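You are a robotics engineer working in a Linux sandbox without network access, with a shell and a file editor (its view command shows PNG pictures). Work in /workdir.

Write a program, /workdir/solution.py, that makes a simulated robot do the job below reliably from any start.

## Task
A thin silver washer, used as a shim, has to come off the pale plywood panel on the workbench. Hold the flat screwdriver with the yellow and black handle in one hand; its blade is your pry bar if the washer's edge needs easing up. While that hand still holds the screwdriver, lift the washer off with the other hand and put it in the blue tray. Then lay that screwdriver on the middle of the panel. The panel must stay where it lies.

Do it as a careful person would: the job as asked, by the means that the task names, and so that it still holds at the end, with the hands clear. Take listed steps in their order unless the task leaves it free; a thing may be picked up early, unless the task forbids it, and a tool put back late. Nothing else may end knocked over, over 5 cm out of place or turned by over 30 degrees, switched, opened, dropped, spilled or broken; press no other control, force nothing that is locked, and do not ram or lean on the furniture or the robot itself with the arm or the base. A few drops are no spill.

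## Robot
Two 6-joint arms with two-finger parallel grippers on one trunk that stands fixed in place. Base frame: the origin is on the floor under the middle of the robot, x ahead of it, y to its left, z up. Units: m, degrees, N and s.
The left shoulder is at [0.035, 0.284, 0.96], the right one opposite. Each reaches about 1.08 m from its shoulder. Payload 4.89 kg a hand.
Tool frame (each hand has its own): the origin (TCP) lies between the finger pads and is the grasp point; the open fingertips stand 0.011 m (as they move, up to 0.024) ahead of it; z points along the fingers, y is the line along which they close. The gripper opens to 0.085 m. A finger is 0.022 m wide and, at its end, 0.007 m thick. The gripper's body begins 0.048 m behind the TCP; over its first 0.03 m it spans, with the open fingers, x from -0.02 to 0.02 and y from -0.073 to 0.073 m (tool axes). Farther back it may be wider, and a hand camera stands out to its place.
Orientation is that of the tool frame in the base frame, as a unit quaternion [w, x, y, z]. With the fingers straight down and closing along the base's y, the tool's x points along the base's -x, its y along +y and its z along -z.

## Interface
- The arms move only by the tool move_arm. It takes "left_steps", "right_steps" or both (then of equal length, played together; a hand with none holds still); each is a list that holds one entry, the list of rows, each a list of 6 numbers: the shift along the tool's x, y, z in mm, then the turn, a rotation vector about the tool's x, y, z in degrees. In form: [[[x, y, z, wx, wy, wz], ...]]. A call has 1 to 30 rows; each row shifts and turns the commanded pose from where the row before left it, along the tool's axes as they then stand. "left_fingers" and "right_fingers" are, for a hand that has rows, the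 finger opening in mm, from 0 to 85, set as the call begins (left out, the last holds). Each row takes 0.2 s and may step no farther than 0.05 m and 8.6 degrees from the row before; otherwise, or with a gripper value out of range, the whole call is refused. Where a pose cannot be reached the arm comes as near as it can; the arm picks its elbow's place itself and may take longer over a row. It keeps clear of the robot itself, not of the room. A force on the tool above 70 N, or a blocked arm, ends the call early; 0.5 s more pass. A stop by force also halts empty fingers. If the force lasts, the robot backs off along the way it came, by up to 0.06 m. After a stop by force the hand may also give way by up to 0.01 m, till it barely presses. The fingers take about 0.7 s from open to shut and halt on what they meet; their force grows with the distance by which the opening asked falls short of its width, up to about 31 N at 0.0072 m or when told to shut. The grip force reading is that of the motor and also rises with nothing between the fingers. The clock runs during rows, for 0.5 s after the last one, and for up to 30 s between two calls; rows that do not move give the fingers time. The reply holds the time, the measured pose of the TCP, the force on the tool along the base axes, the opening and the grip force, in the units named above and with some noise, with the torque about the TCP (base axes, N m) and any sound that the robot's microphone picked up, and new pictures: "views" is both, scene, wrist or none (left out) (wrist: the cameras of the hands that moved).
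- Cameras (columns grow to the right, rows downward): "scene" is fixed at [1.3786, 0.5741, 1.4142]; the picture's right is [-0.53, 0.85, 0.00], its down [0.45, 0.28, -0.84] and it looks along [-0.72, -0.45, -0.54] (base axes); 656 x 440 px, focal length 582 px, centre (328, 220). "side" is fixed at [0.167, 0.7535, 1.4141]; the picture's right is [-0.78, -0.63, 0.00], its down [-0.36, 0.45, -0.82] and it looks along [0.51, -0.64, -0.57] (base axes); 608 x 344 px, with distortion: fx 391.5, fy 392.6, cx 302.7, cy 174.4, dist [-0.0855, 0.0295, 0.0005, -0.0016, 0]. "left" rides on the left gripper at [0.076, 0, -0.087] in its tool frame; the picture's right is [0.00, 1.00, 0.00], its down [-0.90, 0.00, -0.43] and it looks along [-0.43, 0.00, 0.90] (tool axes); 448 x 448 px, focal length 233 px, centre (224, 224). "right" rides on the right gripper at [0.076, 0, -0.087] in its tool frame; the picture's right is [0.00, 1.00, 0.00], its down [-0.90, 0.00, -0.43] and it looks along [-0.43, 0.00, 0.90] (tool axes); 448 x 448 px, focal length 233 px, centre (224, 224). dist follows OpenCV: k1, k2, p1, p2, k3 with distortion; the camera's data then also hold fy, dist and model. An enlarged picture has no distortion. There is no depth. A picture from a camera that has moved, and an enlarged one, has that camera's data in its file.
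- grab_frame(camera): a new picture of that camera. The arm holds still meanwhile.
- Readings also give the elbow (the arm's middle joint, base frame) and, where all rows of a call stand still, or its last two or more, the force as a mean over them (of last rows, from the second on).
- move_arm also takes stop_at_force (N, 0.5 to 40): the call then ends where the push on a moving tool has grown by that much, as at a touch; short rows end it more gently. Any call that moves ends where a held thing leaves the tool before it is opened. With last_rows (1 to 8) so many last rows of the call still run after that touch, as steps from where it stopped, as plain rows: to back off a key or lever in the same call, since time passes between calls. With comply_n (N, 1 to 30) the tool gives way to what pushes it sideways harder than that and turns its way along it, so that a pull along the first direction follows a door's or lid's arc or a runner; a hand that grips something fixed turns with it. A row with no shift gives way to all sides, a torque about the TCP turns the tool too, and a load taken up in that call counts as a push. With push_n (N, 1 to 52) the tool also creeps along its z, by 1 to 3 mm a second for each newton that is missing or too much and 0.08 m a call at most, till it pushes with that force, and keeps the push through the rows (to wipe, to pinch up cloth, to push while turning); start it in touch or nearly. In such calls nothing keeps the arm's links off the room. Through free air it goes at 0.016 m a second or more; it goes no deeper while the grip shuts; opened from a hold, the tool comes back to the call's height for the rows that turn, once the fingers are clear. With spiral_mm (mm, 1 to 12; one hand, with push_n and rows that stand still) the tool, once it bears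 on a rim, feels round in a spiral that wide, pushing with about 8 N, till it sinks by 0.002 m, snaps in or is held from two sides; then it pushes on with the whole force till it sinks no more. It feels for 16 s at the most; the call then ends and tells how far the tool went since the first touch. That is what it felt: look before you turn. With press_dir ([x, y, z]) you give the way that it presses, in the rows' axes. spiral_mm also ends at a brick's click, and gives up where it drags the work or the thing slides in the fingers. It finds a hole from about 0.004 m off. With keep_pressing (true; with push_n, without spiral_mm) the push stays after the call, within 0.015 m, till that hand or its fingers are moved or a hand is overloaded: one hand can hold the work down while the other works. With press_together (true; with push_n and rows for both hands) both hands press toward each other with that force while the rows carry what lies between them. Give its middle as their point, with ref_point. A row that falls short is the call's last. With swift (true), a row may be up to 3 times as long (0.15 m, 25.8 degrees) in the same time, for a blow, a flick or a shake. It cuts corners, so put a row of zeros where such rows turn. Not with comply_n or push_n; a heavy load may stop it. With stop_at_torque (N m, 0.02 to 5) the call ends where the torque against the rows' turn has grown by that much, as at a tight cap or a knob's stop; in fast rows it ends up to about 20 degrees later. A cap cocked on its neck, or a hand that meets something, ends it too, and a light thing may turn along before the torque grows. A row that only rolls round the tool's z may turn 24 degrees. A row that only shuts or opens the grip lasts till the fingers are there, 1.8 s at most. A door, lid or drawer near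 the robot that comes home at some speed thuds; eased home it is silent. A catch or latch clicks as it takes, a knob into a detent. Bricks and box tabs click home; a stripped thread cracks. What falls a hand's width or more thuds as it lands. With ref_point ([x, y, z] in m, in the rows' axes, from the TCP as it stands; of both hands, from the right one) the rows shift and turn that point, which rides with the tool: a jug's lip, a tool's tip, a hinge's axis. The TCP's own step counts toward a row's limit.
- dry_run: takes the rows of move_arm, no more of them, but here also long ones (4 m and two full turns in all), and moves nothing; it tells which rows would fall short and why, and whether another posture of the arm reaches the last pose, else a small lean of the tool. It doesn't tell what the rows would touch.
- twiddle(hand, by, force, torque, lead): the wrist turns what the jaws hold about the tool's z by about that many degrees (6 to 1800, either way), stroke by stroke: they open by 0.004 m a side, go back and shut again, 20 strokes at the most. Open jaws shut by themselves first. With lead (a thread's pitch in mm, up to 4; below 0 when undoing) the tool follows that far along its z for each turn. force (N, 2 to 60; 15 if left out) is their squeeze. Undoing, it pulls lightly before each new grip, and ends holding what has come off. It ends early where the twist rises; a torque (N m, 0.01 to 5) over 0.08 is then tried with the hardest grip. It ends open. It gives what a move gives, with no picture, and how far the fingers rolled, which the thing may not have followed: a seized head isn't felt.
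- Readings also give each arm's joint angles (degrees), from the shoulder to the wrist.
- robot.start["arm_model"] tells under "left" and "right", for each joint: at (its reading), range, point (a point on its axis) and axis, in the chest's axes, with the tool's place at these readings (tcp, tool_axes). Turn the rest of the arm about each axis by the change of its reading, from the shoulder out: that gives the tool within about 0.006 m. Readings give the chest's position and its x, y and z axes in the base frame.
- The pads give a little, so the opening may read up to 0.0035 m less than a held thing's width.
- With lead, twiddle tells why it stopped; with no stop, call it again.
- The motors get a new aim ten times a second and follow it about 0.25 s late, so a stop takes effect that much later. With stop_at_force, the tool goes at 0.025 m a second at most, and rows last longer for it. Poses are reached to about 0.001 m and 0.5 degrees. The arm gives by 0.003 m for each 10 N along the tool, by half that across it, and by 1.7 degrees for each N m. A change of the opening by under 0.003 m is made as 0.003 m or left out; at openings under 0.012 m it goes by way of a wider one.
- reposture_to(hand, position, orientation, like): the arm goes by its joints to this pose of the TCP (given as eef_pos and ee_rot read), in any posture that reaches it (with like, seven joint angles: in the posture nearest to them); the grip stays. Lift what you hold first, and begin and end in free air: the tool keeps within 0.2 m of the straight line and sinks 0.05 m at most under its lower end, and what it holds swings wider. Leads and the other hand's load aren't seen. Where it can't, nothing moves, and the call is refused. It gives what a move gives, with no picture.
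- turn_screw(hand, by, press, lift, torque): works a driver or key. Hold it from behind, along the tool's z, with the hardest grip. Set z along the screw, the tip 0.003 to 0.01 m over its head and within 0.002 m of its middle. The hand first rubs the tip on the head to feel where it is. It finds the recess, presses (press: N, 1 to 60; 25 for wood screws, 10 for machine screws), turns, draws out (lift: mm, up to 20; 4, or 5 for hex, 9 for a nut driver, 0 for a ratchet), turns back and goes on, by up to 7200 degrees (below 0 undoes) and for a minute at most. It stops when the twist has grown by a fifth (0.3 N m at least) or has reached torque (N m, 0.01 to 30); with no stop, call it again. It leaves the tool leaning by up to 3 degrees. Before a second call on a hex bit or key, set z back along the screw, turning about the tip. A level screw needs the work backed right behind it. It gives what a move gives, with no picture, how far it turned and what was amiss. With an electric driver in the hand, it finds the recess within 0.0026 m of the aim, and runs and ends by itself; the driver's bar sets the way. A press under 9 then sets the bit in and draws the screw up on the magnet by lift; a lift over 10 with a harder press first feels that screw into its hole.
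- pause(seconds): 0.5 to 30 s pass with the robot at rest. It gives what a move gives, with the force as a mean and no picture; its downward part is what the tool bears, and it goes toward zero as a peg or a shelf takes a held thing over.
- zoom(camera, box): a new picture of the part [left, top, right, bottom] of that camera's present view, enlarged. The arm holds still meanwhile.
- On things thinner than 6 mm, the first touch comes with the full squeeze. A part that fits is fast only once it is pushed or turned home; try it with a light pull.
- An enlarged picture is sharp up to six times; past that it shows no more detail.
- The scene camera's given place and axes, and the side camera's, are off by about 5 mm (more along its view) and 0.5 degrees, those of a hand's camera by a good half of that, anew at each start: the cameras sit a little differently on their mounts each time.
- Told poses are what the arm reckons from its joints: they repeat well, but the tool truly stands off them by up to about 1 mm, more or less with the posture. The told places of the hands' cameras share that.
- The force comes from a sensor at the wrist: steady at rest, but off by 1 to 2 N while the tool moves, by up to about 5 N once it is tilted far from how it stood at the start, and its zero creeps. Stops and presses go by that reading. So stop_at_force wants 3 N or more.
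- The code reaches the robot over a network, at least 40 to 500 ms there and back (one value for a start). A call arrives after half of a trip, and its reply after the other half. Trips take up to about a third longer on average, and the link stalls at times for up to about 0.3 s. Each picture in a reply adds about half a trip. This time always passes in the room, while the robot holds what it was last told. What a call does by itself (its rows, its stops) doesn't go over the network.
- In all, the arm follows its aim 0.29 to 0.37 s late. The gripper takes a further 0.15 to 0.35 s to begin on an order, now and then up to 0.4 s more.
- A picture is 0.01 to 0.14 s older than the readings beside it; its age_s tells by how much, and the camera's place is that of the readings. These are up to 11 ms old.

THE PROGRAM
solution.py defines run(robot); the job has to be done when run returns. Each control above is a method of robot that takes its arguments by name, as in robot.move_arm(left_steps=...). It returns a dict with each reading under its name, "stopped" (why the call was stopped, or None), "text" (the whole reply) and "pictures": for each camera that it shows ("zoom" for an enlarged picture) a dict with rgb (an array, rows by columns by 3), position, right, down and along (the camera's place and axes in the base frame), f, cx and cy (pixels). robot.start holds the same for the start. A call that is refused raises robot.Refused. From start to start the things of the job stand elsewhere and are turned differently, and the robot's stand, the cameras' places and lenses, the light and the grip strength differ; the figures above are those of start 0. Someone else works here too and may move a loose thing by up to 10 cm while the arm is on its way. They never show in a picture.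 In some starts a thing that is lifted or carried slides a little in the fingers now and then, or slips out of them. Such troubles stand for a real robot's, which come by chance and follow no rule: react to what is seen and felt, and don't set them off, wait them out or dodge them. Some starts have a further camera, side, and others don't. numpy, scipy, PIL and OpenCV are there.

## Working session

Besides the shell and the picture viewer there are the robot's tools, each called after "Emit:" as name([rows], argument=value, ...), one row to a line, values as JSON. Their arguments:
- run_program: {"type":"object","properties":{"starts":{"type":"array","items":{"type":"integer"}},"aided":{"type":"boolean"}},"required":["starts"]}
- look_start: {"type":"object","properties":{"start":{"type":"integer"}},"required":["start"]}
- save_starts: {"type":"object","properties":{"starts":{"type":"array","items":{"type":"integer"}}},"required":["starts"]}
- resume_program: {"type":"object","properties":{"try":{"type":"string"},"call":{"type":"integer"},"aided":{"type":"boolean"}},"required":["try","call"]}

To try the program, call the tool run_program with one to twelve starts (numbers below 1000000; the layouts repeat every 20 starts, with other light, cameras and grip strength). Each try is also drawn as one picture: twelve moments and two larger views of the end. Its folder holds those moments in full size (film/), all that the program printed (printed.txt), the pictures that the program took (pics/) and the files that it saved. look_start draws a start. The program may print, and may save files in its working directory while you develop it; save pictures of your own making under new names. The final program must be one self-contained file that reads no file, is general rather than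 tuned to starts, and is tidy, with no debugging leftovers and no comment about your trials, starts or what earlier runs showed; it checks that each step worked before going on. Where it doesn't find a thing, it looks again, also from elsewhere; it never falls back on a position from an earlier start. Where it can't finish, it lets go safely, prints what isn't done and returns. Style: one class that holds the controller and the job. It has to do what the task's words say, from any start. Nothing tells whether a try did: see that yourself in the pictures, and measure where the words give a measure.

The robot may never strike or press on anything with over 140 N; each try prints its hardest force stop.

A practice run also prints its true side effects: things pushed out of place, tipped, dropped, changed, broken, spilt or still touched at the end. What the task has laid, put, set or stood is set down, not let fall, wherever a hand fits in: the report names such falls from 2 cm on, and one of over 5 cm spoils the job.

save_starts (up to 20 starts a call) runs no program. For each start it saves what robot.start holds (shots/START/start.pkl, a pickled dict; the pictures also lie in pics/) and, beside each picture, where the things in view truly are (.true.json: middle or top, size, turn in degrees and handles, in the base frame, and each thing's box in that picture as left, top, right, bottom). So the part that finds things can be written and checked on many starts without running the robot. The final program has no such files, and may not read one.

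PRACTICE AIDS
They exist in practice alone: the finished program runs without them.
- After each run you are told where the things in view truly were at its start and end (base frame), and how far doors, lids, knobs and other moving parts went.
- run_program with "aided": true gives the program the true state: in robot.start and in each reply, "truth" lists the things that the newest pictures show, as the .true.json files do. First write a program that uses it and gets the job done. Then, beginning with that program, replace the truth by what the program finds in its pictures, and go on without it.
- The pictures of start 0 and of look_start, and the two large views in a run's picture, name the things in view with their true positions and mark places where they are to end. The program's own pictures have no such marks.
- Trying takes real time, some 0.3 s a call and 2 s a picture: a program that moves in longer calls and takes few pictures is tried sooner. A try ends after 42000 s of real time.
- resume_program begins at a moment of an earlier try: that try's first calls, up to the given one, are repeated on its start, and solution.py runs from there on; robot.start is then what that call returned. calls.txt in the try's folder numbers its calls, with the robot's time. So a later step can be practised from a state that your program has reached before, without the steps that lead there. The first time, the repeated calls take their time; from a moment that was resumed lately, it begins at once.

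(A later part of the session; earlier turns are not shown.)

View /workdir/runs/010_start0/film.png

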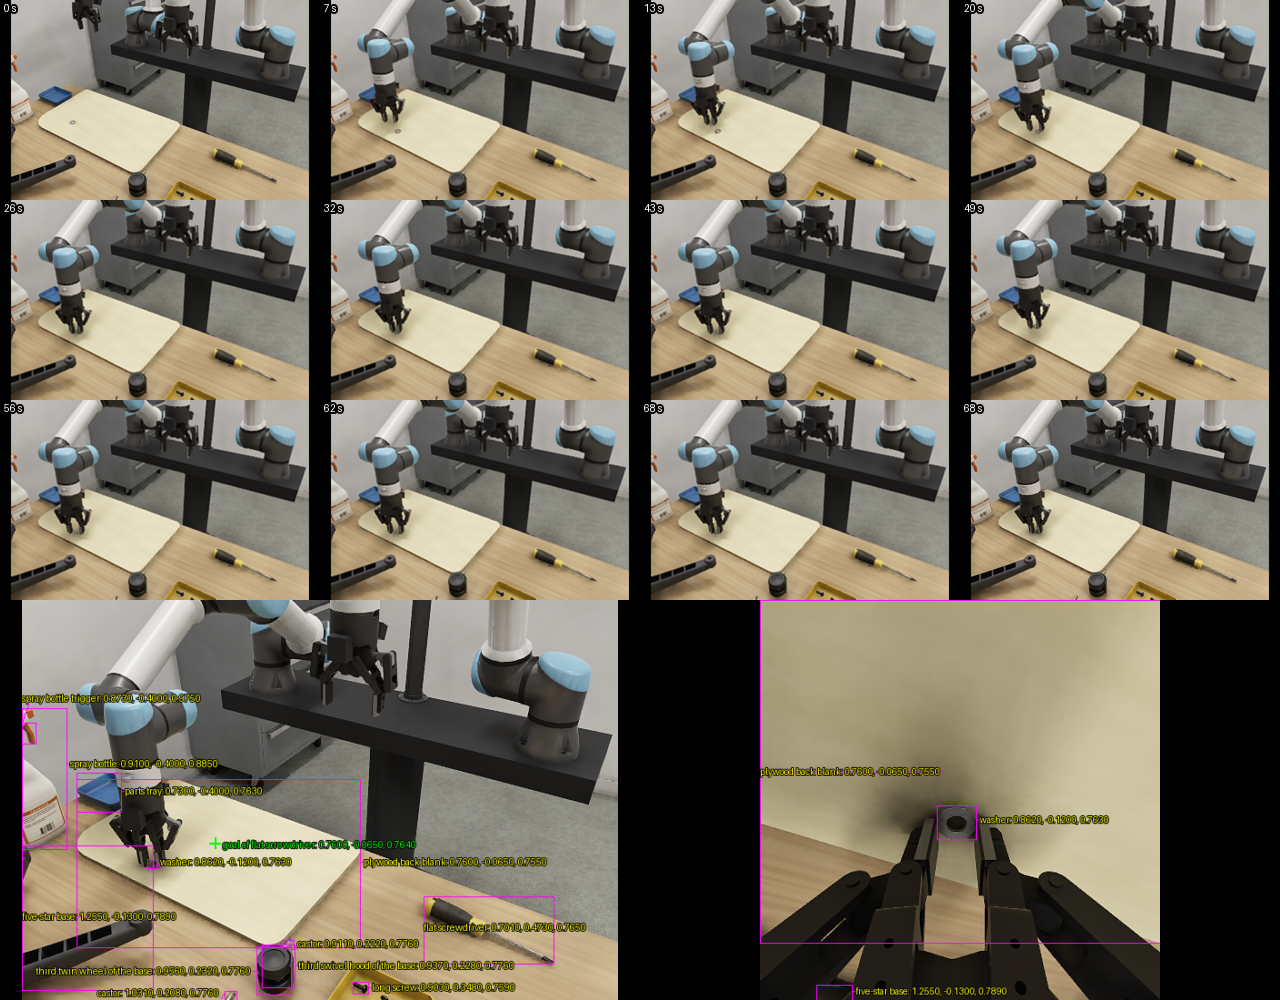

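```bash
cd /workdir && wc -l core.py hooks.py exp4.py && cat -n core.py | sed -n 1,420p
```

```text
  739 core.py
   33 hooks.py
   26 exp4.py
  798 total
     1	"""Move a washer from a plywood panel into a blue tray, then lay a screwdriver on the panel.
     2	
     3	The left hand holds the screwdriver while the right hand pinches the washer by its rim.
     4	Things are found in top-down views made from the pictures; heights are settled by touch.
     5	Lengths are in metres and angles in degrees. A hand at yaw 0 closes along the base's y.
     6	"""
     7	from collections import namedtuple
     8	
     9	import cv2
    10	import numpy as np
    11	from scipy.spatial.transform import Rotation
    12	
    13	Spot = namedtuple("Spot", "xy yaw score")
    14	Pose = namedtuple("Pose", "xy yaw lean")
    15	
    16	DRIVER_HAND, WASHER_HAND = HANDS = ("left", "right")
    17	ATTEMPTS = 20
    18	
    19	# The gripper.
    20	FINGERS_DOWN = Rotation.from_quat([0, 1, 0, 0])
    21	WIDE_OPEN = 0.085
    22	OPENINGS = (0.0, 0.024, 0.036, 0.045, 0.060, WIDE_OPEN)
    23	TIP_AHEAD = (0.0236, 0.0238, 0.0228, 0.0217, 0.0186, 0.0106)
    24	FINGER_HALF_WIDTH, FINGER_THICKNESS, PAD_LENGTH = 0.011, 0.007, 0.037
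    25	STILL = np.zeros(6)
    26	
    27	# Farther than this from its arm's first axis, a hand has to lean outward to get to the bench.
    28	# At this lean, the lowest edge of the fingertips lies straight under the TCP.
    29	UPRIGHT_REACH, REACHING_LEAN = 0.905, 25.0
    30	
    31	# The opening asked for in a grip, and what it reads while the thing is held.
    32	# The washer is squeezed only lightly, so that it does not flip out from between the pads.
    33	GRIP_OPENING = {DRIVER_HAND: 0.0, WASHER_HAND: 0.021}
    34	HELD_OPENING = {DRIVER_HAND: (0.021, 0.040), WASHER_HAND: (0.0222, 0.027)}
    35	
    36	# The things.
    37	HALF_SIZE = {"panel": (0.265, 0.155), "tray": (0.065, 0.050)}
    38	PANEL_THICKNESS, TRAY_HEIGHT, TRAY_FLOOR = 0.011, 0.026, 0.002
    39	WASHER_RADIUS, WASHER_THICKNESS = 0.012, 0.0025
    40	HANDLE_LENGTH, HANDLE_WIDTH, HANDLE_BEHIND_MIDDLE = 0.107, 0.033, 0.060
    41	
    42	# How they look from above, as patches along their length: (cue, weight, from, to, half width).
    43	# With a sixth number only a rim of that width counts.
    44	HANDLE_SHAPE = (
    45	    ("yellow", 0.2, -0.105, -0.092, 0.012),
    46	    ("dark", 0.3, -0.087, -0.026, 0.013),
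    47	    ("yellow", 0.2, -0.021, -0.002, 0.011),
    48	    ("foreign", -0.3, -0.122, 0.014, 0.031, 0.009),
    49	)
    50	SHAPES = {
    51	    "handle": HANDLE_SHAPE,
    52	    "screwdriver": HANDLE_SHAPE + (
    53	        ("thin", 0.3, 0.008, 0.100, 0.0025),
    54	        ("thin", -0.2, 0.008, 0.115, 0.016, 0.007),
    55	        ("yellow", -0.4, 0.012, 0.100, 0.012),
    56	    ),
    57	    "tray": (
    58	        ("blue", 0.5, -0.063, 0.063, 0.048, 0.015),
    59	        ("blue", -0.5, -0.080, 0.080, 0.065, 0.013),
    60	    ),
    61	    "panel": (
    62	        ("pale", 0.5, -0.263, 0.263, 0.153, 0.014),
    63	        ("pale", -0.5, -0.281, 0.281, 0.171, 0.014),
    64	    ),
    65	}
    66	OUTLINE_HEIGHT = {"screwdriver": 0.024, "tray": TRAY_HEIGHT, "panel": PANEL_THICKNESS,
    67	                  "washer": WASHER_THICKNESS / 2}
    68	GOOD_SCORE = {"screwdriver": 0.6, "tray": 0.4, "panel": 0.55, "washer": 5.0}
    69	
    70	# The space in front of the robot that is searched.
    71	WORK_AREA_MIDDLE, WORK_AREA_HALF = (0.72, 0.10), (0.33, 0.80)
    72	
    73	
    74	class WasherJob:
    75	    """The controller and the job."""
    76	
    77	    def __init__(self, robot):
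    78	        self.robot = robot
    79	        self.state = robot.start
    80	        self.fixed_cameras = [camera for camera in robot.start["pictures"] if camera not in HANDS]
    81	        self.mount_error = {hand: np.zeros(3) for hand in HANDS}
    82	        self.mount_quality = {hand: 0.0 for hand in HANDS}
    83	        self.gripping = {hand: False for hand in HANDS}
    84	        self.lean = {hand: 0.0 for hand in HANDS}
    85	        self.bench = None
    86	        self.bench_felt = False
    87	        self.places = {}
    88	        self.blade_yaw_in_hand = 0.0
    89	
    90	    # ------------------------------------------------------------------ geometry
    91	
    92	    @staticmethod
    93	    def heading(yaw):
    94	        return np.array([np.cos(np.radians(yaw)), np.sin(np.radians(yaw))])
    95	
    96	    @staticmethod
    97	    def about_z(yaw):
    98	        return Rotation.from_euler("z", yaw, degrees=True)
    99	
   100	    @staticmethod
   101	    def tip_ahead(opening):
   102	        """How far the fingertips stand ahead of the TCP at an opening."""
   103	        return float(np.interp(opening, OPENINGS, TIP_AHEAD))
   104	
   105	    def depth_inside(self, name, xy):
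   106	        """How far a point lies inside the outline of the panel or the tray; negative outside."""
   107	        if name not in self.places:
   108	            return -1.0
   109	        spot, half = self.places[name], HALF_SIZE[name]
   110	        offset = np.asarray(xy) - spot.xy
   111	        return min(half[0] - abs(offset @ self.heading(spot.yaw)),
   112	                   half[1] - abs(offset @ self.heading(spot.yaw + 90)))
   113	
   114	    def level(self, xy):
   115	        """Height of the surface under a point: the panel, the tray's floor or wall, or the bench."""
   116	        if self.depth_inside("panel", xy) > 0:
   117	            return self.bench + PANEL_THICKNESS
   118	        depth = self.depth_inside("tray", xy)
   119	        if depth > 0:
   120	            return self.bench + (TRAY_FLOOR if depth > 0.005 else TRAY_HEIGHT)
   121	        return self.bench
   122	
   123	    # ------------------------------------------------------------------ arms
   124	
   125	    def arm_base(self, hand):
   126	        """Where the arm's first axis stands, seen from above."""
   127	        start = self.robot.start
   128	        point = np.array(start["arm_model"][hand]["point"][0])
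   129	        return (start["chest position"] + point @ np.array(start["chest axes"]))[:2]
   130	
   131	    def position(self, hand):
   132	        return np.array(self.state[f"{hand}_eef_pos"])
   133	
   134	    def rotation(self, hand):
   135	        w, x, y, z = self.state[f"{hand}_ee_rot"]
   136	        return Rotation.from_quat([x, y, z, w])
   137	
   138	    def yaw(self, hand):
   139	        x, y, _ = self.rotation(hand).apply([0, 1, 0])
   140	        return np.degrees(np.arctan2(-x, y))
   141	
   142	    def opening(self, hand):
   143	        return self.state[f"{hand}_grip_width"]
   144	
   145	    def holds(self, hand):
   146	        """Whether the gripping fingers stand at the width of that hand's thing."""
   147	        low, high = HELD_OPENING[hand]
   148	        return self.gripping[hand] and low < self.opening(hand) < high
   149	
   150	    def play(self, hand, rows, fingers=None, **options):
   151	        """One call of the arm; after a stop, gripping fingers get time to settle before they are read."""
   152	        options[f"{hand}_steps"] = [[[float(value) for value in row] for row in rows]]
   153	        if fingers is not None:
   154	            options[f"{hand}_fingers"] = 1000 * fingers
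   155	            self.gripping[hand] = False
   156	        self.state = self.robot.move_arm(**options)
   157	        if self.state["stopped"] and self.gripping[hand]:
   158	            reading = f"{hand}_grip_width"
   159	            self.state[reading] = self.robot.pause(seconds=0.5)[reading]
   160	
   161	    def rows_to(self, hand, point, yaw, lean, step):
   162	        """Rows of a straight move; the hand turns by way of yaw 0, well inside the wrist's range."""
   163	        start, turn, start_yaw = self.position(hand), self.rotation(hand), self.yaw(hand)
   164	        start_lean = self.about_z(-start_yaw) * turn
   165	        end_lean = Rotation.from_euler("y", -lean, degrees=True) * FINGERS_DOWN
   166	        leaning = (start_lean.inv() * end_lean).as_rotvec()
   167	        angle = np.hypot(yaw - start_yaw, np.degrees(np.linalg.norm(leaning)))
   168	        count = int(np.ceil(max(np.linalg.norm(point - start) / step, angle / 7, 1)))
   169	        rows = []
   170	        for share in np.arange(1, count + 1) / count:
   171	            goal = (self.about_z(start_yaw + share * (yaw - start_yaw)) * start_lean
   172	                    * Rotation.from_rotvec(share * leaning))
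   173	            rows.append([*turn.inv().apply((point - start) / count * 1000),
   174	                         *(turn.inv() * goal).as_rotvec(degrees=True)])
   175	            turn = goal
   176	        return rows
   177	
   178	    def move(self, hand, xy, z, yaw=None, lean=None, fingers=None, step=0.03, look=False):
   179	        """Move the TCP in a straight line; the move ends early where a held thing is lost."""
   180	        point = np.array([*xy, z])
   181	        yaw = self.yaw(hand) if yaw is None else yaw
   182	        self.lean[hand] = self.lean[hand] if lean is None else lean
   183	        loaded = self.holds(hand) and fingers is None
   184	        for _ in range(8):
   185	            rows = self.rows_to(hand, point, yaw, self.lean[hand], step)
   186	            last = len(rows) <= 28
   187	            if last and (look or fingers is not None):
   188	                rows += [STILL] * 2
   189	            self.play(hand, rows[:30], fingers, views="wrist" if look and last else "none")
   190	            if loaded and not self.holds(hand):
   191	                return None
   192	            if last and np.linalg.norm(self.position(hand) - point) < 0.004:
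   193	                return self.view(hand, self.state["pictures"][hand]) if look else None
   194	            if self.state["stopped"] and "left the tool" not in self.state["stopped"]:
   195	                break
   196	        raise RuntimeError(f"the {hand} hand did not get to {point.round(3)}: {self.state['stopped']}")
   197	
   198	    def rise(self, hand, z, **options):
   199	        """Go straight up to at least this height."""
   200	        here = self.position(hand)
   201	        return self.move(hand, here[:2], max(z, here[2]), **options)
   202	
   203	    def set_fingers(self, hand, opening):
   204	        self.play(hand, [STILL] * 5, opening)
   205	
   206	    def grip(self, hand):
   207	        self.set_fingers(hand, GRIP_OPENING[hand])
   208	        self.gripping[hand] = True
   209	
   210	    def feel_down(self, hand, lowest, force=4.0):
   211	        """Sink slowly until something is touched, at most to a height; the TCP's height there."""
   212	        while self.position(hand)[2] > lowest + 0.0015:
   213	            drop = min(self.position(hand)[2] - lowest, 0.06)
   214	            count = int(np.ceil(drop / 0.002))
   215	            shift = self.rotation(hand).inv().apply([0, 0, -1000 * drop / count])
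   216	            before = self.position(hand)[2]
   217	            self.play(hand, [[*shift, 0, 0, 0]] * min(count, 30), stop_at_force=force)
   218	            if self.state["stopped"] or self.position(hand)[2] > before - drop / 2:
   219	                break
   220	        return self.position(hand)[2]
   221	
   222	    # ------------------------------------------------------------------ cameras
   223	
   224	    @staticmethod
   225	    def project(view, points):
   226	        """Picture columns and rows of base-frame points; points out of sight land outside."""
   227	        offset = points - view["position"]
   228	        depth = np.maximum(offset @ view["along"], 1e-3)
   229	        a = np.clip(offset @ view["right"] / depth, -1.5, 1.5)
   230	        b = np.clip(offset @ view["down"] / depth, -1.5, 1.5)
   231	        if view.get("dist") is not None:
   232	            k1, k2, p1, p2, k3 = view["dist"]
   233	            r = a * a + b * b
   234	            gain = 1 + r * (k1 + r * (k2 + r * k3))
   235	            a, b = (a * gain + 2 * p1 * a * b + p2 * (r + 2 * a * a),
   236	                    b * gain + 2 * p2 * a * b + p1 * (r + 2 * b * b))
   237	        return (view["cx"] - 0.5 + view["f"] * a,
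   238	                view["cy"] - 0.5 + view.get("fy", view["f"]) * b)
   239	
   240	    def calibrate(self, hand, picture):
   241	        """Find how far a hand camera sits off its told place, from the outline of the fingertips."""
   242	        inner, tip = self.opening(hand) / 2, self.tip_ahead(self.opening(hand))
   243	        x, outer = FINGER_HALF_WIDTH, inner + FINGER_THICKNESS
   244	        outline = np.array([(x, outer, tip - 0.008), (x, outer, tip), (x, inner, tip),
   245	                            (-x, inner, tip), (-x, inner, tip - 0.015)])
   246	        shares = np.linspace(0.15, 0.85, 6)[:, None]
   247	        tcp, turn = self.position(hand), self.rotation(hand)
   248	        points, normals = [], []
   249	        for side in (1, -1):
   250	            corners = tcp + turn.apply(outline * (1, side, 1))
   251	            for start, end in zip(corners, corners[1:]):
   252	                du, dv = np.diff(self.project(picture, np.array([start, end])))[:, 0]
   253	                points.append(start + shares * (end - start))
   254	                normals += [side * np.array([-dv, du]) / np.hypot(du, dv)] * len(shares)
   255	        points, normals = np.vstack(points), 1.5 * np.array(normals)
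   256	        across, deep = np.arange(-20, 21) * 0.0005, np.arange(-8, 9) * 0.00125
   257	        errors = np.stack(np.meshgrid(across, across, deep), -1).reshape(-1, 3)
   258	        errors = errors @ np.array([picture["right"], picture["down"], picture["along"]])
   259	        u, v = self.project(picture, points - errors[:, None])
   260	        red = np.log(picture["rgb"][..., 0].astype(np.float32) + 20)
   261	        outside, inside = (cv2.remap(red, np.float32(u + sign * normals[:, 0]),
   262	                                     np.float32(v + sign * normals[:, 1]), cv2.INTER_LINEAR)
   263	                           for sign in (1, -1))
   264	        scores = np.tanh((outside - inside) / 0.6).mean(1)
   265	        if scores.max() > max(0.5, self.mount_quality[hand]):
   266	            self.mount_quality[hand] = scores.max()
   267	            self.mount_error[hand] = turn.inv().apply(errors[scores.argmax()])
   268	
   269	    def view(self, camera, picture):
   270	        """A picture with its camera's place corrected and the hand's own parts masked out."""
   271	        view = dict(picture, free=np.full(picture["rgb"].shape[:2], 255, np.uint8))
   272	        if camera not in HANDS:
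   273	            return view
   274	        if self.opening(camera) > WIDE_OPEN - 0.003:
   275	            self.calibrate(camera, picture)
   276	        tcp, turn = self.position(camera), self.rotation(camera)
   277	        view["position"] = picture["position"] + turn.apply(self.mount_error[camera])
   278	        inner, tip = self.opening(camera) / 2, self.tip_ahead(self.opening(camera))
   279	        root = tip - PAD_LENGTH
   280	        parts = (
   281	            (0.012, ((inner - 0.001, tip + 0.001), (inner + 0.009, tip + 0.001),
   282	                     (inner + 0.016, tip - 0.02), (inner + 0.018, root), (inner - 0.001, root))),
   283	            (0.020, ((inner, root), (inner + 0.025, root), (0.070, -0.060), (0.070, -0.075),
   284	                     (0.005, -0.075))),
   285	            (0.020, ((0.0, -0.055), (0.040, -0.055), (0.040, -0.075), (0.0, -0.075))),
   286	        )
   287	        for half_width, profile in parts:
   288	            for side in (1, -1):
   289	                corners = [(x, side * y, z) for x in (-half_width, half_width) for y, z in profile]
   290	                pixels = np.column_stack(self.project(view, tcp + turn.apply(corners)))
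   291	                cv2.fillConvexPoly(view["free"], cv2.convexHull(np.int32(pixels.round())), 0)
   292	        return view
   293	
   294	    def look(self, camera):
   295	        self.state = {**self.state, **self.robot.grab_frame(camera=camera)}
   296	        return self.view(camera, self.state["pictures"][camera])
   297	
   298	    def top_down(self, view, height, middle, half, cell):
   299	        """The picture laid on a level plane: its colours, where it shows, and each cell's x and y."""
   300	        xs, ys = (middle[i] + cell * np.arange(-round(half[i] / cell), round(half[i] / cell) + 1)
   301	                  for i in (0, 1))
   302	        grid = np.dstack([*np.meshgrid(xs, ys, indexing="ij"), np.full((len(xs), len(ys)), height)])
   303	        u, v = (np.float32(pixels) for pixels in self.project(view, grid))
   304	        rgb = cv2.remap(np.float32(view["rgb"]), u, v, cv2.INTER_LINEAR, borderMode=cv2.BORDER_REPLICATE)
   305	        return rgb, cv2.remap(view["free"], u, v, cv2.INTER_NEAREST) > 0, grid[..., :2]
   306	
   307	    # ------------------------------------------------------------------ finding things
   308	
   309	    @staticmethod
   310	    def local_mean(values, seen, sigma):
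   311	        weight = np.float32(seen)
   312	        return (cv2.GaussianBlur(values * weight, (0, 0), sigma)
   313	                / (cv2.GaussianBlur(weight, (0, 0), sigma) + 1e-4))
   314	
   315	    def bench_height(self, views):
   316	        """The bench's height, from the level plane on which the views agree best."""
   317	        def agreement(height):
   318	            details = []
   319	            for view in views:
   320	                rgb, seen, _ = self.top_down(view, height, WORK_AREA_MIDDLE, WORK_AREA_HALF, 0.006)
   321	                shade = np.log(rgb[..., 1] + 20)
   322	                detail = self.local_mean(shade, seen, 1) - self.local_mean(shade, seen, 4)
   323	                details.append(np.tanh(detail / 0.08) * seen)
   324	            return sum((a * b).sum() for i, a in enumerate(details) for b in details[:i])
   325	
   326	        rough = max(np.arange(0.55, 0.96, 0.015), key=agreement)
   327	        return max(rough + np.arange(-0.012, 0.013, 0.002), key=agreement) - PANEL_THICKNESS / 2
   328	
   329	    def cues(self, name, rgb, seen, cell):
   330	        """The colour cues that a thing's shape is matched against, relative to the wood around."""
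   331	        red, green, blue = np.log(np.moveaxis(rgb, -1, 0) + 8)
   332	        if name == "tray":
   333	            return {"blue": np.clip((blue - red - 0.3) / 0.15, -1, 1)}
   334	        if name == "panel":
   335	            pale = np.maximum(green, np.median(green[seen]) - 0.3)
   336	            return {"pale": np.tanh((pale - self.local_mean(pale, seen, 0.02 / cell)) / 0.06)}
   337	        warmth = rgb[..., 0] - rgb[..., 2]
   338	        wood = seen & (warmth >= np.median(warmth[seen]))
   339	        tint = 2 * green - red - blue
   340	        yellow = np.clip((tint - np.median(tint[wood]) - 0.12) / 0.2, 0, 1)
   341	        dark = np.clip((np.median(red[wood]) - red - 0.3) / 0.35, 0, 1) * (1 - yellow)
   342	        around = cv2.medianBlur(np.uint8(rgb), 2 * int(0.011 / cell) + 1)
   343	        thin = np.clip((np.abs(rgb - around).max(-1) - 8) / 20, 0, 1)
   344	        return {"yellow": yellow, "dark": dark, "foreign": np.maximum(yellow, dark), "thin": thin}
   345	
   346	    def stencils(self, name, yaw, cell):
   347	        """One weight image for each cue of a thing's shape, turned by yaw."""
   348	        reach = int(max(np.hypot(max(-part[2], part[3]), part[4]) for part in SHAPES[name]) / cell) + 1
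   349	        x, y = np.mgrid[-reach:reach + 1, -reach:reach + 1] * cell
   350	        cos, sin = self.heading(yaw)
   351	        along, across = x * cos + y * sin, np.abs(y * cos - x * sin)
   352	        stencils = {}
   353	        for cue, weight, start, end, half_width, *rim in SHAPES[name]:
   354	            depth = np.minimum(np.minimum(along - start, end - along), half_width - across)
   355	            if rim:
   356	                depth = np.minimum(depth, rim[0] - depth)
   357	            patch = np.clip(depth / cell + 0.5, 0, 1)
   358	            stencils[cue] = stencils.get(cue, 0) + np.float32(weight * patch / patch.sum())
   359	        return stencils
   360	
   361	    def match(self, name, view, height, middle, half, cell, yaws, count=1):
   362	        """The best few fits of a shape that lie well apart, within half of the given middle."""
   363	        margin = len(next(iter(self.stencils(name, 0, cell).values()))) // 2
   364	        rgb, seen, grid = self.top_down(view, height, middle, np.add(half, margin * cell), cell)
   365	        if not seen.any():
   366	            return []
   367	        cues = {cue: np.float32(image * seen) for cue, image in self.cues(name, rgb, seen, cell).items()}
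   368	        scores = np.array([sum(cv2.matchTemplate(cues[cue], stencil, cv2.TM_CCORR)
   369	                               for cue, stencil in self.stencils(name, yaw, cell).items())
   370	                           for yaw in yaws])
   371	        grid = grid[margin:-margin, margin:-margin]
   372	        spots = []
   373	        for _ in range(count):
   374	            turn, row, column = np.unravel_index(scores.argmax(), scores.shape)
   375	            spots.append(Spot(grid[row, column], float(yaws[turn]), float(scores.max())))
   376	            scores[:, np.linalg.norm(grid - spots[-1].xy, axis=-1) < 0.05] = -1
   377	        return spots
   378	
   379	    def match_washer(self, view, height, middle, half):
   380	        """The disc that best stands out from its surroundings all round, be it bright or dark."""
   381	        cell, reach, sectors = 0.001, 21, 12
   382	        rgb, seen, grid = self.top_down(view, height, middle, np.add(half, reach * cell), cell)
   383	        lab = cv2.cvtColor(rgb / 255, cv2.COLOR_RGB2Lab) * np.float32((1, 1.5, 1.5))
   384	        x, y = np.mgrid[-reach:reach + 1, -reach:reach + 1] * cell
   385	        beyond_rim = np.hypot(x, y) - WASHER_RADIUS
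   386	        sector = np.floor(np.arctan2(y, x) / (2 * np.pi) * sectors + 0.5) % sectors
   387	        steps, clutter = [], []
   388	        for index in range(sectors):
   389	            zones = [np.float32((sector == index) & (beyond_rim >= low) & (beyond_rim < high))
   390	                     for low, high in ((-0.0045, -0.0005), (0.001, 0.0045), (0.005, 0.009))]
   391	            ring, near, far = (cv2.filter2D(lab, -1, zone / zone.sum()) for zone in zones)
   392	            shown = cv2.filter2D(np.float32(~seen), -1, zones[0] + zones[1]) < 0.5
   393	            steps.append(np.linalg.norm(ring - near, axis=-1) * shown)
   394	            clutter.append(np.linalg.norm(near - far, axis=-1) * shown)
   395	        scores = np.sort(steps, axis=0)[1:4].mean(0) - np.median(clutter, axis=0)
   396	        scores = cv2.GaussianBlur(scores, (0, 0), 1)[reach:-reach, reach:-reach]
   397	        _, score, _, (column, row) = cv2.minMaxLoc(scores)
   398	        return Spot(grid[row + reach, column + reach], 0.0, score)
   399	
   400	    def best_fit(self, name, view, level, middle, half):
   401	        """The likeliest place in one view of a thing that lies on a level, good or not."""
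   402	        height = level + OUTLINE_HEIGHT[name]
   403	        if name == "washer":
   404	            return self.match_washer(view, height, middle, half)
   405	        if name == "screwdriver":
   406	            cell, step = 0.004, 6
   407	            rough = self.match("handle", view, height, middle, half, cell, np.arange(0, 360, step), 3)
   408	            rough += [Spot(spot.xy - HANDLE_LENGTH * self.heading(spot.yaw), spot.yaw + 180, spot.score)
   409	                      for spot in rough]
   410	        else:
   411	            cell, step = (0.008, 3) if name == "panel" else (0.004, 6)
   412	            rough = self.match(name, view, height, middle, half, cell, np.arange(0, 180, step))
   413	        fine = [fit for spot in rough if spot.score > GOOD_SCORE[name] / 2
   414	                for fit in self.match(name, view, height, spot.xy, (4 * cell, 4 * cell), cell / 3,
   415	                                      spot.yaw + np.linspace(-1.5 * step, 1.5 * step, 19))]
   416	        return max(fine, key=lambda spot: spot.score, default=Spot(np.array(middle), 0.0, 0.0))
   417	
   418	    def find(self, name, view, middle=WORK_AREA_MIDDLE, half=WORK_AREA_HALF):
   419	        """Look for a thing in one view; note and return its place, or return None."""
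   420	        lies_on_things = name in ("washer", "screwdriver")
```

```bash
cd /workdir && cat -n core.py | sed -n 420,900p
```

```text
   420	        lies_on_things = name in ("washer", "screwdriver")
   421	        level = self.level(middle) if lies_on_things else self.bench
   422	        spot = self.best_fit(name, view, level, middle, half)
   423	        if lies_on_things and spot.score > GOOD_SCORE[name] / 2 and self.level_under(name, spot) != level:
   424	            spot = self.best_fit(name, view, self.level_under(name, spot), spot.xy, (0.025, 0.025))
   425	        if spot.score < GOOD_SCORE[name]:
   426	            return None
   427	        self.places[name] = spot
   428	        return spot
   429	
   430	    def handle_of(self, screwdriver):
   431	        return screwdriver.xy - HANDLE_BEHIND_MIDDLE * self.heading(screwdriver.yaw)
   432	
   433	    def level_under(self, name, spot):
   434	        return self.level(self.handle_of(spot) if name == "screwdriver" else spot.xy)
   435	
   436	    def scan(self, name, view):
   437	        """Look for a thing wherever it may be; the washer is sought off the panel only once handled."""
   438	        if name != "washer":
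   439	            return self.find(name, view)
   440	        panel = self.places["panel"]
   441	        half = HALF_SIZE["panel"] @ np.abs([self.heading(panel.yaw), self.heading(panel.yaw + 90)])
   442	        spot = self.find(name, view, panel.xy, half)
   443	        if spot is None and name in self.places:
   444	            spot = self.find(name, view, self.places[name].xy, (0.2, 0.2))
   445	        return spot
   446	
   447	    def lookout(self, hand, xy):
   448	        """A view of a place from high up, with the hand drawn back and leaning toward it."""
   449	        base = self.arm_base(hand)
   450	        offset = xy - (0.10, 0.0) - base
   451	        offset *= min(1.0, 0.78 / np.linalg.norm(offset))
   452	        if self.position(hand)[2] < self.bench + 0.10:
   453	            self.rise(hand, self.bench + 0.12)
   454	        return self.move(hand, base + offset, self.bench + 0.35, yaw=0.0, lean=10.0,
   455	                         fingers=None if self.holds(hand) else WIDE_OPEN, look=True)
   456	
   457	    def search(self, name, hand):
   458	        """Look for a thing from one place after another, and last with the fixed cameras."""
   459	        known = self.places.get(name) or (self.places["panel"] if name == "washer" else None)
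   460	        middle = known.xy if known else np.array([WORK_AREA_MIDDLE[0], self.arm_base(hand)[1] / 2])
   461	        for shift in ((0, 0), (0.10, 0), (0, 0.2), (0, -0.2)):
   462	            view = self.lookout(hand, middle + shift)
   463	            if view and self.scan(name, view):
   464	                return
   465	        if not any(self.scan(name, self.look(camera)) for camera in self.fixed_cameras):
   466	            raise RuntimeError(f"the {name} was not found")
   467	
   468	    # ------------------------------------------------------------------ gripping and setting down
   469	
   470	    def grasp_pose(self, name, hand):
   471	        """Where the hand goes down on a thing; it leans if the washer is beyond its upright reach."""
   472	        spot = self.places[name]
   473	        if name == "screwdriver":
   474	            yaw = self.yaw(hand) + (spot.yaw - self.yaw(hand) + 90) % 180 - 90
   475	            return Pose(self.handle_of(spot), yaw - 180 * np.sign(yaw) * (abs(yaw) > 120), 0.0)
   476	        x, y = spot.xy - self.arm_base(hand)
   477	        if np.hypot(x, y) > UPRIGHT_REACH - 0.01 * (self.lean[hand] == REACHING_LEAN):
   478	            return Pose(spot.xy, np.degrees(np.arctan2(y, x)), REACHING_LEAN)
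   479	
   480	        def merit(pose):
   481	            """Room between the fingers and the edges of panel and tray, less a little for going aside."""
   482	            xy, yaw, _ = pose
   483	            corners = [xy + x * self.heading(yaw) + y * self.heading(yaw + 90)
   484	                       for x in (-FINGER_HALF_WIDTH, FINGER_HALF_WIDTH) for y in (-0.03, -0.012, 0.012, 0.03)]
   485	            room = min(self.depth_inside(thing, corner) * np.sign(self.depth_inside(thing, spot.xy))
   486	                       for thing in HALF_SIZE for corner in corners)
   487	            return min(room, 0.007) - 0.3 * np.linalg.norm(xy - spot.xy) - 1e-5 * abs(yaw - self.yaw(hand))
   488	
   489	        return max((Pose(spot.xy + aside * self.heading(yaw), yaw, 0.0) for yaw in range(-90, 91, 5)
   490	                    for aside in (-0.006, -0.003, 0.0, 0.003, 0.006)), key=merit)
   491	
   492	    def close_in(self, name, hand, opening, clearance):
   493	        """Bring the fingers just over a thing, looking at it on the way; False if it is lost to sight."""
   494	        def go(height, **options):
   495	            level = self.level_under(name, self.places[name])
   496	            return self.move(hand, pose.xy, level + height, pose.yaw, pose.lean, **options)
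   497	
   498	        low = clearance + self.tip_ahead(opening)
   499	        pose = self.grasp_pose(name, hand)
   500	        for height, fingers, half, tolerance in ((0.11, WIDE_OPEN, 0.13, 0.02), (low, opening, 0.03, 0.008)):
   501	            for _ in range(4):
   502	                view = go(height, fingers=fingers, look=True)
   503	                if not self.find(name, view, self.places[name].xy, (half, half)):
   504	                    return False
   505	                before, pose = pose, self.grasp_pose(name, hand)
   506	                if np.linalg.norm(pose.xy - before.xy) < tolerance and abs(pose.yaw - before.yaw) < 15:
   507	                    break
   508	            else:
   509	                return False
   510	        go(low - 0.004)
   511	        return True
   512	
   513	    def touch_down(self, name, hand, opening):
   514	        """Sink the fingertips onto the surface beside a thing; False if they meet something else."""
   515	        level = self.level_under(name, self.places[name])
   516	        tip = self.tip_ahead(opening)
   517	        error = self.feel_down(hand, level + tip - 0.025) - tip - level
   518	        if not -0.022 < error < (0.014 if self.bench_felt else 0.02):
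   519	            return False
   520	        if not self.bench_felt or name == "washer":
   521	            self.bench += error
   522	            self.bench_felt = True
   523	        return True
   524	
   525	    def set_down(self, hand):
   526	        """Lower a held thing until it rests, let go of it and lift the hand off."""
   527	        self.feel_down(hand, self.bench + 0.012)
   528	        self.release(hand)
   529	
   530	    def release(self, hand):
   531	        self.set_fingers(hand, self.opening(hand) + 0.014)
   532	        self.rise(hand, self.position(hand)[2] + 0.04, step=0.015)
   533	
   534	    # ------------------------------------------------------------------ the job
   535	
   536	    def survey(self):
   537	        """Find the bench's height and the panel, the tray and the screwdriver."""
   538	        views = [self.view(camera, picture) for camera, picture in self.state["pictures"].items()]
   539	        self.bench = self.bench_height(views)
   540	        for name, hand in (("screwdriver", DRIVER_HAND), ("panel", WASHER_HAND), ("tray", WASHER_HAND)):
   541	            spot = max((self.best_fit(name, view, self.bench, WORK_AREA_MIDDLE, WORK_AREA_HALF)
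   542	                        for view in views), key=lambda fit: fit.score)
   543	            if spot.score > GOOD_SCORE[name]:
   544	                self.places[name] = spot
   545	            else:
   546	                self.search(name, hand)
   547	        near_views = [view for camera, view in zip(self.robot.start["pictures"], views) if camera in HANDS]
   548	        near_views.append(self.lookout(DRIVER_HAND, self.places["screwdriver"].xy))
   549	        near_views.append(self.lookout(WASHER_HAND, self.places["panel"].xy - (0.0, 0.05)))
   550	        self.bench = self.bench_height(near_views)
   551	        self.scan("panel", near_views[-1])
   552	        self.scan("screwdriver", near_views[-2])
   553	
   554	    def pick_screwdriver(self):
   555	        hand, opening = DRIVER_HAND, 0.050
   556	        if not (self.close_in("screwdriver", hand, opening, clearance=0.046)
   557	                and self.touch_down("screwdriver", hand, opening)):
   558	            return False
   559	        grip_height = self.position(hand)[2] + 0.005
   560	        self.rise(hand, grip_height)
   561	        self.grip(hand)
   562	        if self.holds(hand):
   563	            self.rise(hand, self.carry_height(), step=0.01)
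   564	        self.blade_yaw_in_hand = 180.0 * round((self.places["screwdriver"].yaw - self.yaw(hand)) / 180)
   565	        return self.holds(hand)
   566	
   567	    def carry_height(self):
   568	        """Height of the TCP that keeps the carried screwdriver low, yet clear of the panel."""
   569	        return self.bench + PANEL_THICKNESS + 0.052
   570	
   571	    def blade_direction(self):
   572	        """Along the panel and away from the holding arm."""
   573	        return self.places["panel"].yaw % 180 - 180
   574	
   575	    def carry_screwdriver(self, grip_xy):
   576	        """Carry the screwdriver to a place and turn it there to lie along the panel."""
   577	        hand = DRIVER_HAND
   578	        yaw = (self.blade_direction() - self.blade_yaw_in_hand + 180) % 360 - 180
   579	        for goal_yaw in (self.yaw(hand), yaw):
   580	            if self.holds(hand):
   581	                self.move(hand, grip_xy, self.carry_height(), goal_yaw, step=0.015)
   582	
   583	    def lost_from(self, hand, name):
   584	        """Note that a thing has left the fingers here, and open them."""
   585	        here = self.position(hand)
   586	        if self.gripping[hand]:
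   587	            self.places[name] = self.places[name]._replace(xy=here[:2])
   588	            if name == "screwdriver":
   589	                yaw = self.yaw(hand) + self.blade_yaw_in_hand
   590	                self.places[name] = Spot(here[:2] + HANDLE_BEHIND_MIDDLE * self.heading(yaw), yaw, 0.0)
   591	            self.release(hand)
   592	
   593	    def hold_screwdriver(self, wait_beside_panel=True):
   594	        """Make sure that the screwdriver is in hand, picking it up wherever it lies."""
   595	        hand = DRIVER_HAND
   596	        for attempt in range(ATTEMPTS):
   597	            if self.holds(hand):
   598	                return
   599	            if attempt or self.gripping[hand]:
   600	                self.lost_from(hand, "screwdriver")
   601	                self.search("screwdriver", hand)
   602	            if self.pick_screwdriver() and wait_beside_panel:
   603	                self.carry_screwdriver(self.places["panel"].xy + (-0.03, HALF_SIZE["panel"][0] + 0.25))
   604	        if not self.holds(hand):
   605	            raise RuntimeError("the screwdriver could not be gripped")
   606	
   607	    def slide_washer(self, goal, opening=0.010, push=4):
   608	        """Slide the washer under the shut fingertips, pressing lightly on its face."""
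   609	        hand = WASHER_HAND
   610	        washer = self.places["washer"]
   611	        self.set_fingers(hand, opening)
   612	        height = self.feel_down(hand, self.level(washer.xy) + self.tip_ahead(0) - 0.005)
   613	        rows = self.rows_to(hand, np.array([*goal, height]), self.yaw(hand), self.lean[hand], 0.006)
   614	        down = self.rotation(hand).inv().apply([0, 0, -1])
   615	        self.play(hand, ([STILL] * 5 + rows)[:30], push_n=push, press_dir=down.tolist())
   616	        self.rise(hand, height + 0.03)
   617	        self.places["washer"] = washer._replace(xy=goal)
   618	
   619	    def pinch_washer(self):
   620	        """Pinch the washer by its rim, fingertips pressed lightly down, and lift it above the tray's rim."""
   621	        hand, opening = WASHER_HAND, 0.034
   622	        if not self.close_in("washer", hand, opening, clearance=0.018):
   623	            return False
   624	        if self.lean[hand] == REACHING_LEAN:
   625	            self.slide_washer(self.arm_base(hand) + (UPRIGHT_REACH - 0.03) * self.heading(self.yaw(hand)))
   626	            return False
   627	        if not self.touch_down("washer", hand, opening):
   628	            return False
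   629	        self.play(hand, [[0, 0, 1.5, 0, 0, 0], STILL])
   630	        self.grip(hand)
   631	        if self.holds(hand) and self.holds(DRIVER_HAND):
   632	            self.rise(hand, self.over_tray(), step=0.01)
   633	        if self.holds(hand) and not self.holds(DRIVER_HAND):
   634	            self.set_down(hand)
   635	        return self.holds(hand)
   636	
   637	    def over_tray(self):
   638	        return self.bench + TRAY_HEIGHT + 0.012 + self.tip_ahead(2 * WASHER_RADIUS)
   639	
   640	    def put_in_tray(self):
   641	        """Set the washer on the tray's floor; the wrist keeps back from whatever stands behind."""
   642	        hand, lean, back = WASHER_HAND, 8.0, (0.012, 0.0)
   643	        floor = self.bench + TRAY_FLOOR + self.tip_ahead(2 * WASHER_RADIUS)
   644	        for _ in range(ATTEMPTS):
   645	            self.hold_screwdriver()
   646	            if not self.holds(hand):
   647	                return
   648	            aim = self.places["tray"].xy
   649	            view = self.move(hand, aim - back, self.over_tray(), 0.0, lean, look=True)
   650	            if not self.holds(hand):
   651	                return
   652	            if not (self.find("tray", view, aim, (0.15, 0.15))
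   653	                    or any(self.scan("tray", self.look(camera)) for camera in self.fixed_cameras)):
   654	                self.set_down(hand)
   655	                self.search("tray", hand)
   656	            elif np.linalg.norm(self.places["tray"].xy - aim) < 0.01:
   657	                on_floor = self.feel_down(hand, floor - 0.01) < floor + 0.008
   658	                if not self.holds(hand):
   659	                    return
   660	                if on_floor and self.holds(DRIVER_HAND):
   661	                    self.places["washer"] = self.places["washer"]._replace(xy=self.position(hand)[:2])
   662	                    self.release(hand)
   663	                    return
   664	                self.rise(hand, self.over_tray(), step=0.01)
   665	        raise RuntimeError("the tray's floor could not be reached")
   666	
   667	    def washer_in_tray(self):
   668	        """Look for the washer, first from just above where it was left; True if it lies in the tray."""
   669	        hand = WASHER_HAND
   670	        self.lost_from(hand, "washer")
   671	        if "washer" in self.places:
   672	            xy = self.position(hand)[:2]
   673	            view = self.rise(hand, self.bench + 0.13, lean=max(self.lean[hand], 8.0),
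   674	                             fingers=WIDE_OPEN, look=True)
   675	            self.find("tray", view, self.places["tray"].xy, (0.03, 0.03))
   676	            found = self.find("washer", view, xy, (0.08, 0.08))
   677	        else:
   678	            view = self.look(hand)
   679	            self.scan("tray", view)
   680	            found = self.scan("washer", view)
   681	        if not found:
   682	            self.search("washer", hand)
   683	        return self.depth_inside("tray", self.places["washer"].xy) > 0.008
   684	
   685	    def move_washer(self):
   686	        for _ in range(ATTEMPTS):
   687	            if self.washer_in_tray():
   688	                return
   689	            self.hold_screwdriver()
   690	            if self.pinch_washer():
   691	                self.put_in_tray()
   692	        if not self.washer_in_tray():
   693	            raise RuntimeError("the washer could not be brought into the tray")
   694	
   695	    def lay_screwdriver(self):
   696	        hand = DRIVER_HAND
   697	        self.scan("panel", self.lookout(WASHER_HAND, self.places["panel"].xy - (0.0, 0.05)))
   698	        middle = self.places["panel"].xy
   699	        self.move(WASHER_HAND, middle - (0.18, 0.35), self.bench + 0.35, yaw=0.0)
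   700	        grip_xy = middle - HANDLE_BEHIND_MIDDLE * self.heading(self.blade_direction())
   701	        for _ in range(ATTEMPTS):
   702	            self.hold_screwdriver(wait_beside_panel=False)
   703	            self.carry_screwdriver(grip_xy)
   704	            if not self.holds(hand):
   705	                continue
   706	            self.set_down(hand)
   707	            view = self.rise(hand, self.bench + 0.14, fingers=WIDE_OPEN, look=True)
   708	            if not self.find("screwdriver", view, middle, (0.12, 0.12)):
   709	                self.search("screwdriver", hand)
   710	            if np.linalg.norm(self.places["screwdriver"].xy - middle) < 0.015:
   711	                return
   712	        raise RuntimeError("the screwdriver could not be brought to the middle of the panel")
   713	
   714	    def clear_hands(self):
   715	        """Set down whatever is still held and lift both hands well off the bench."""
   716	        for hand in HANDS:
   717	            try:
   718	                if self.gripping[hand]:
   719	                    self.set_down(hand)
   720	                self.rise(hand, self.bench + 0.20)
   721	            except (RuntimeError, self.robot.Refused) as problem:
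   722	                print(f"The {hand} hand could not be cleared: {problem}")
   723	
   724	    def run(self):
   725	        steps = [("find the things", self.survey),
   726	                 ("pick up the screwdriver", self.hold_screwdriver),
   727	                 ("put the washer in the tray", self.move_washer),
   728	                 ("lay the screwdriver on the middle of the panel", self.lay_screwdriver)]
   729	        try:
   730	            while steps:
   731	                steps[0][1]()
   732	                print(f"Done: {steps.pop(0)[0]}")
   733	        except (RuntimeError, self.robot.Refused) as problem:
   734	            print(f"Stopped: {problem}. Not done: {'; '.join(name for name, _ in steps)}")
   735	        self.clear_hands()
   736	
   737	
   738	def run(robot):
   739	    WasherJob(robot).run()
```

```bash
cd /workdir && cat hooks.py && echo ------- && cat exp4.py && echo ------ && cat setup_far.py && ls runs
```

```text
# ---------------- development hooks
import builtins as _b
_LOG = []
def _log(*a):
    _LOG.append(' '.join(str(x) for x in a)); open('log.txt', 'a').write(_LOG[-1] + '\n')
_TRUTH = {}
def _note(st):
    for t in st.get("truth") or []:
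        if t["name"] == "parts tray" and t["centre"][1] > 0.1: continue
        _TRUTH[t["name"]] = t
_NAMES = {"screwdriver": "flat screwdriver", "tray": "parts tray", "panel": "plywood back blank", "washer": "washer"}
_play, _fit, _look, _bh = WasherJob.play, WasherJob.best_fit, WasherJob.look, WasherJob.bench_height
def play(self, hand, rows, fingers=None, **o):
    _play(self, hand, rows, fingers, **o); t = self.state; _note(t)
    extra = [l for l in t["text"].split("\n") if not l.startswith(("time", "left_", "right_", "chest", "left joints", "right joints", "truth"))]
    _log(f"{t['time']:6.1f} {hand:5} n={len(rows):2} f={fingers} {t[hand+'_eef_pos']} yaw={self.yaw(hand):.0f} F={t[hand+'_ft_force']} wL={t['left_grip_width']} wR={t['right_grip_width']} {'TOUCH' if 'stop_at_force' in o else ''} {(t['stopped'] or '')[:110]} {str(extra)[:300] if extra and not t['stopped'] else ''}")
def look(self, camera):
    v = _look(self, camera); _note(self.state); _log("   look", camera); return v
def fit(self, name, view, level, middle, half):
    s = _fit(self, name, view, level, middle, half); t = _TRUTH.get(_NAMES[name]); e = ""
    if t:
        m = 360 if name == "screwdriver" else 180
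        e = f"err {((s.xy - t['centre'][:2]) * 1000).round(1)} dyaw {(s.yaw - t['yaw'] - (90 if name == 'panel' else 0) + m / 2) % m - m / 2:.1f} truth {t['centre']} tilt {t['tilt']}"
    _log(f"      fit {name} camz={view['position'][2]:.3f} lev={level:.4f} half={half[0]:.2f} {s.xy.round(4)} yaw={s.yaw:.1f} score={s.score:.2f} {e}")
    return s
def bh(self, views):
    z = _bh(self, views); _log("      bench", round(z, 4), {h: ((self.mount_error[h] * 1000).round(1).tolist(), round(float(self.mount_quality[h]), 2)) for h in HANDS}); return z
WasherJob.play, WasherJob.best_fit, WasherJob.look, WasherJob.bench_height = play, fit, look, bh
def run(robot):
    _TRUTH.clear(); _LOG.clear(); _note(robot.start)
    j = WasherJob(robot); j.run(); _log("bench", j.bench); print("lost", sum("left the tool" in l and " right " in l[:14] for l in _LOG), sum("left the tool" in l and " left " in l[:14] for l in _LOG), "pinches", sum("f=0.021 " in l for l in _LOG), "picks", sum("f=0.0 " in l for l in _LOG))
-------

def run(robot):
    j = WasherJob(robot); j.bench = 0.761; h = "right"
    T = lambda st, n: [t for t in st["truth"] if t["name"] == n][0]
    W = np.array(T(robot.start, "washer")["centre"])[:2]
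    j.move(h, W, 0.86, 0.0, 0.0)
    j.move(h, W, 0.86, 0.0, 0.0, look=True); W = np.array(T(j.state, "washer")["centre"])[:2]
    for lean in (6, 12, 16, 20):
      for delta in (-0.001, 0.001, 0.003, 0.005, 0.007):
        yaw = 25.0; t = np.radians(lean)
        xy = W - (0.0238 * np.sin(t) - 0.011 * np.cos(t) + delta) * j.heading(yaw)
        j.move(h, xy, 0.797, yaw, lean, fingers=0.034)
        z = j.feel_down(h, 0.775)
        j.play(h, [[*j.rotation(h).inv().apply([0, 0, -1.5]), 0, 0, 0], STILL])
        j.grip(h); s = f"z={z:.4f} closed z={j.position(h)[2]:.4f} w={j.opening(h)}"
        res = "closeFAIL"
        if j.holds(h):
            j.rise(h, 0.812, step=0.01); res = "liftFAIL"
            if j.holds(h):
                j.move(h, xy + (0, -0.06), 0.812); 
                if j.holds(h): j.move(h, xy, 0.812)
                res = "OK" if j.holds(h) else "carryFAIL"
                if j.holds(h): j.feel_down(h, 0.775)
        j.release(h); j.play(h, [STILL], views="wrist")
        tt = T(j.state, "washer"); W2 = np.array(tt["centre"])[:2]
        print(lean, delta, s, res, ((W2 - W) * 1000).round(0), tt["tilt"]); W = W2
------

_run0 = run
def run(robot):
    j = WasherJob(robot); j.bench = 0.761
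    W = np.array([t for t in robot.start["truth"] if t["name"] == "washer"][0]["centre"])
    x, y = W[:2] - j.arm_base("right"); yaw = np.degrees(np.arctan2(y, x)); d = np.hypot(x, y)
    j.move("right", W[:2], 0.80, yaw, 25.0, fingers=0.0)
    j.places["washer"] = Spot(W[:2], 0, 0)
    j.slide_washer(W[:2] + 0.095 * j.heading(yaw))
    j.move("right", (0.55, -0.3), 1.05, 0.0, 0.0, fingers=0.085)
    j.play("right", [STILL], views="both")
    _log("SETUP", W, [t["centre"] for t in j.state["truth"] if t["name"] == "washer"])
    _run0(robot)
002_start0
003_start1
003_start4
004_start1
004_start4
005_start0
005_start1
005_start2
005_start3
005_start4
005_start5
006_start21
006_start22
006_start23
006_start25
006_start26
006_start27
007_start19
007_start4
007_start7
008_start19
008_start4
008_start7
009_start19
009_start7
010_start0
010_start4
```

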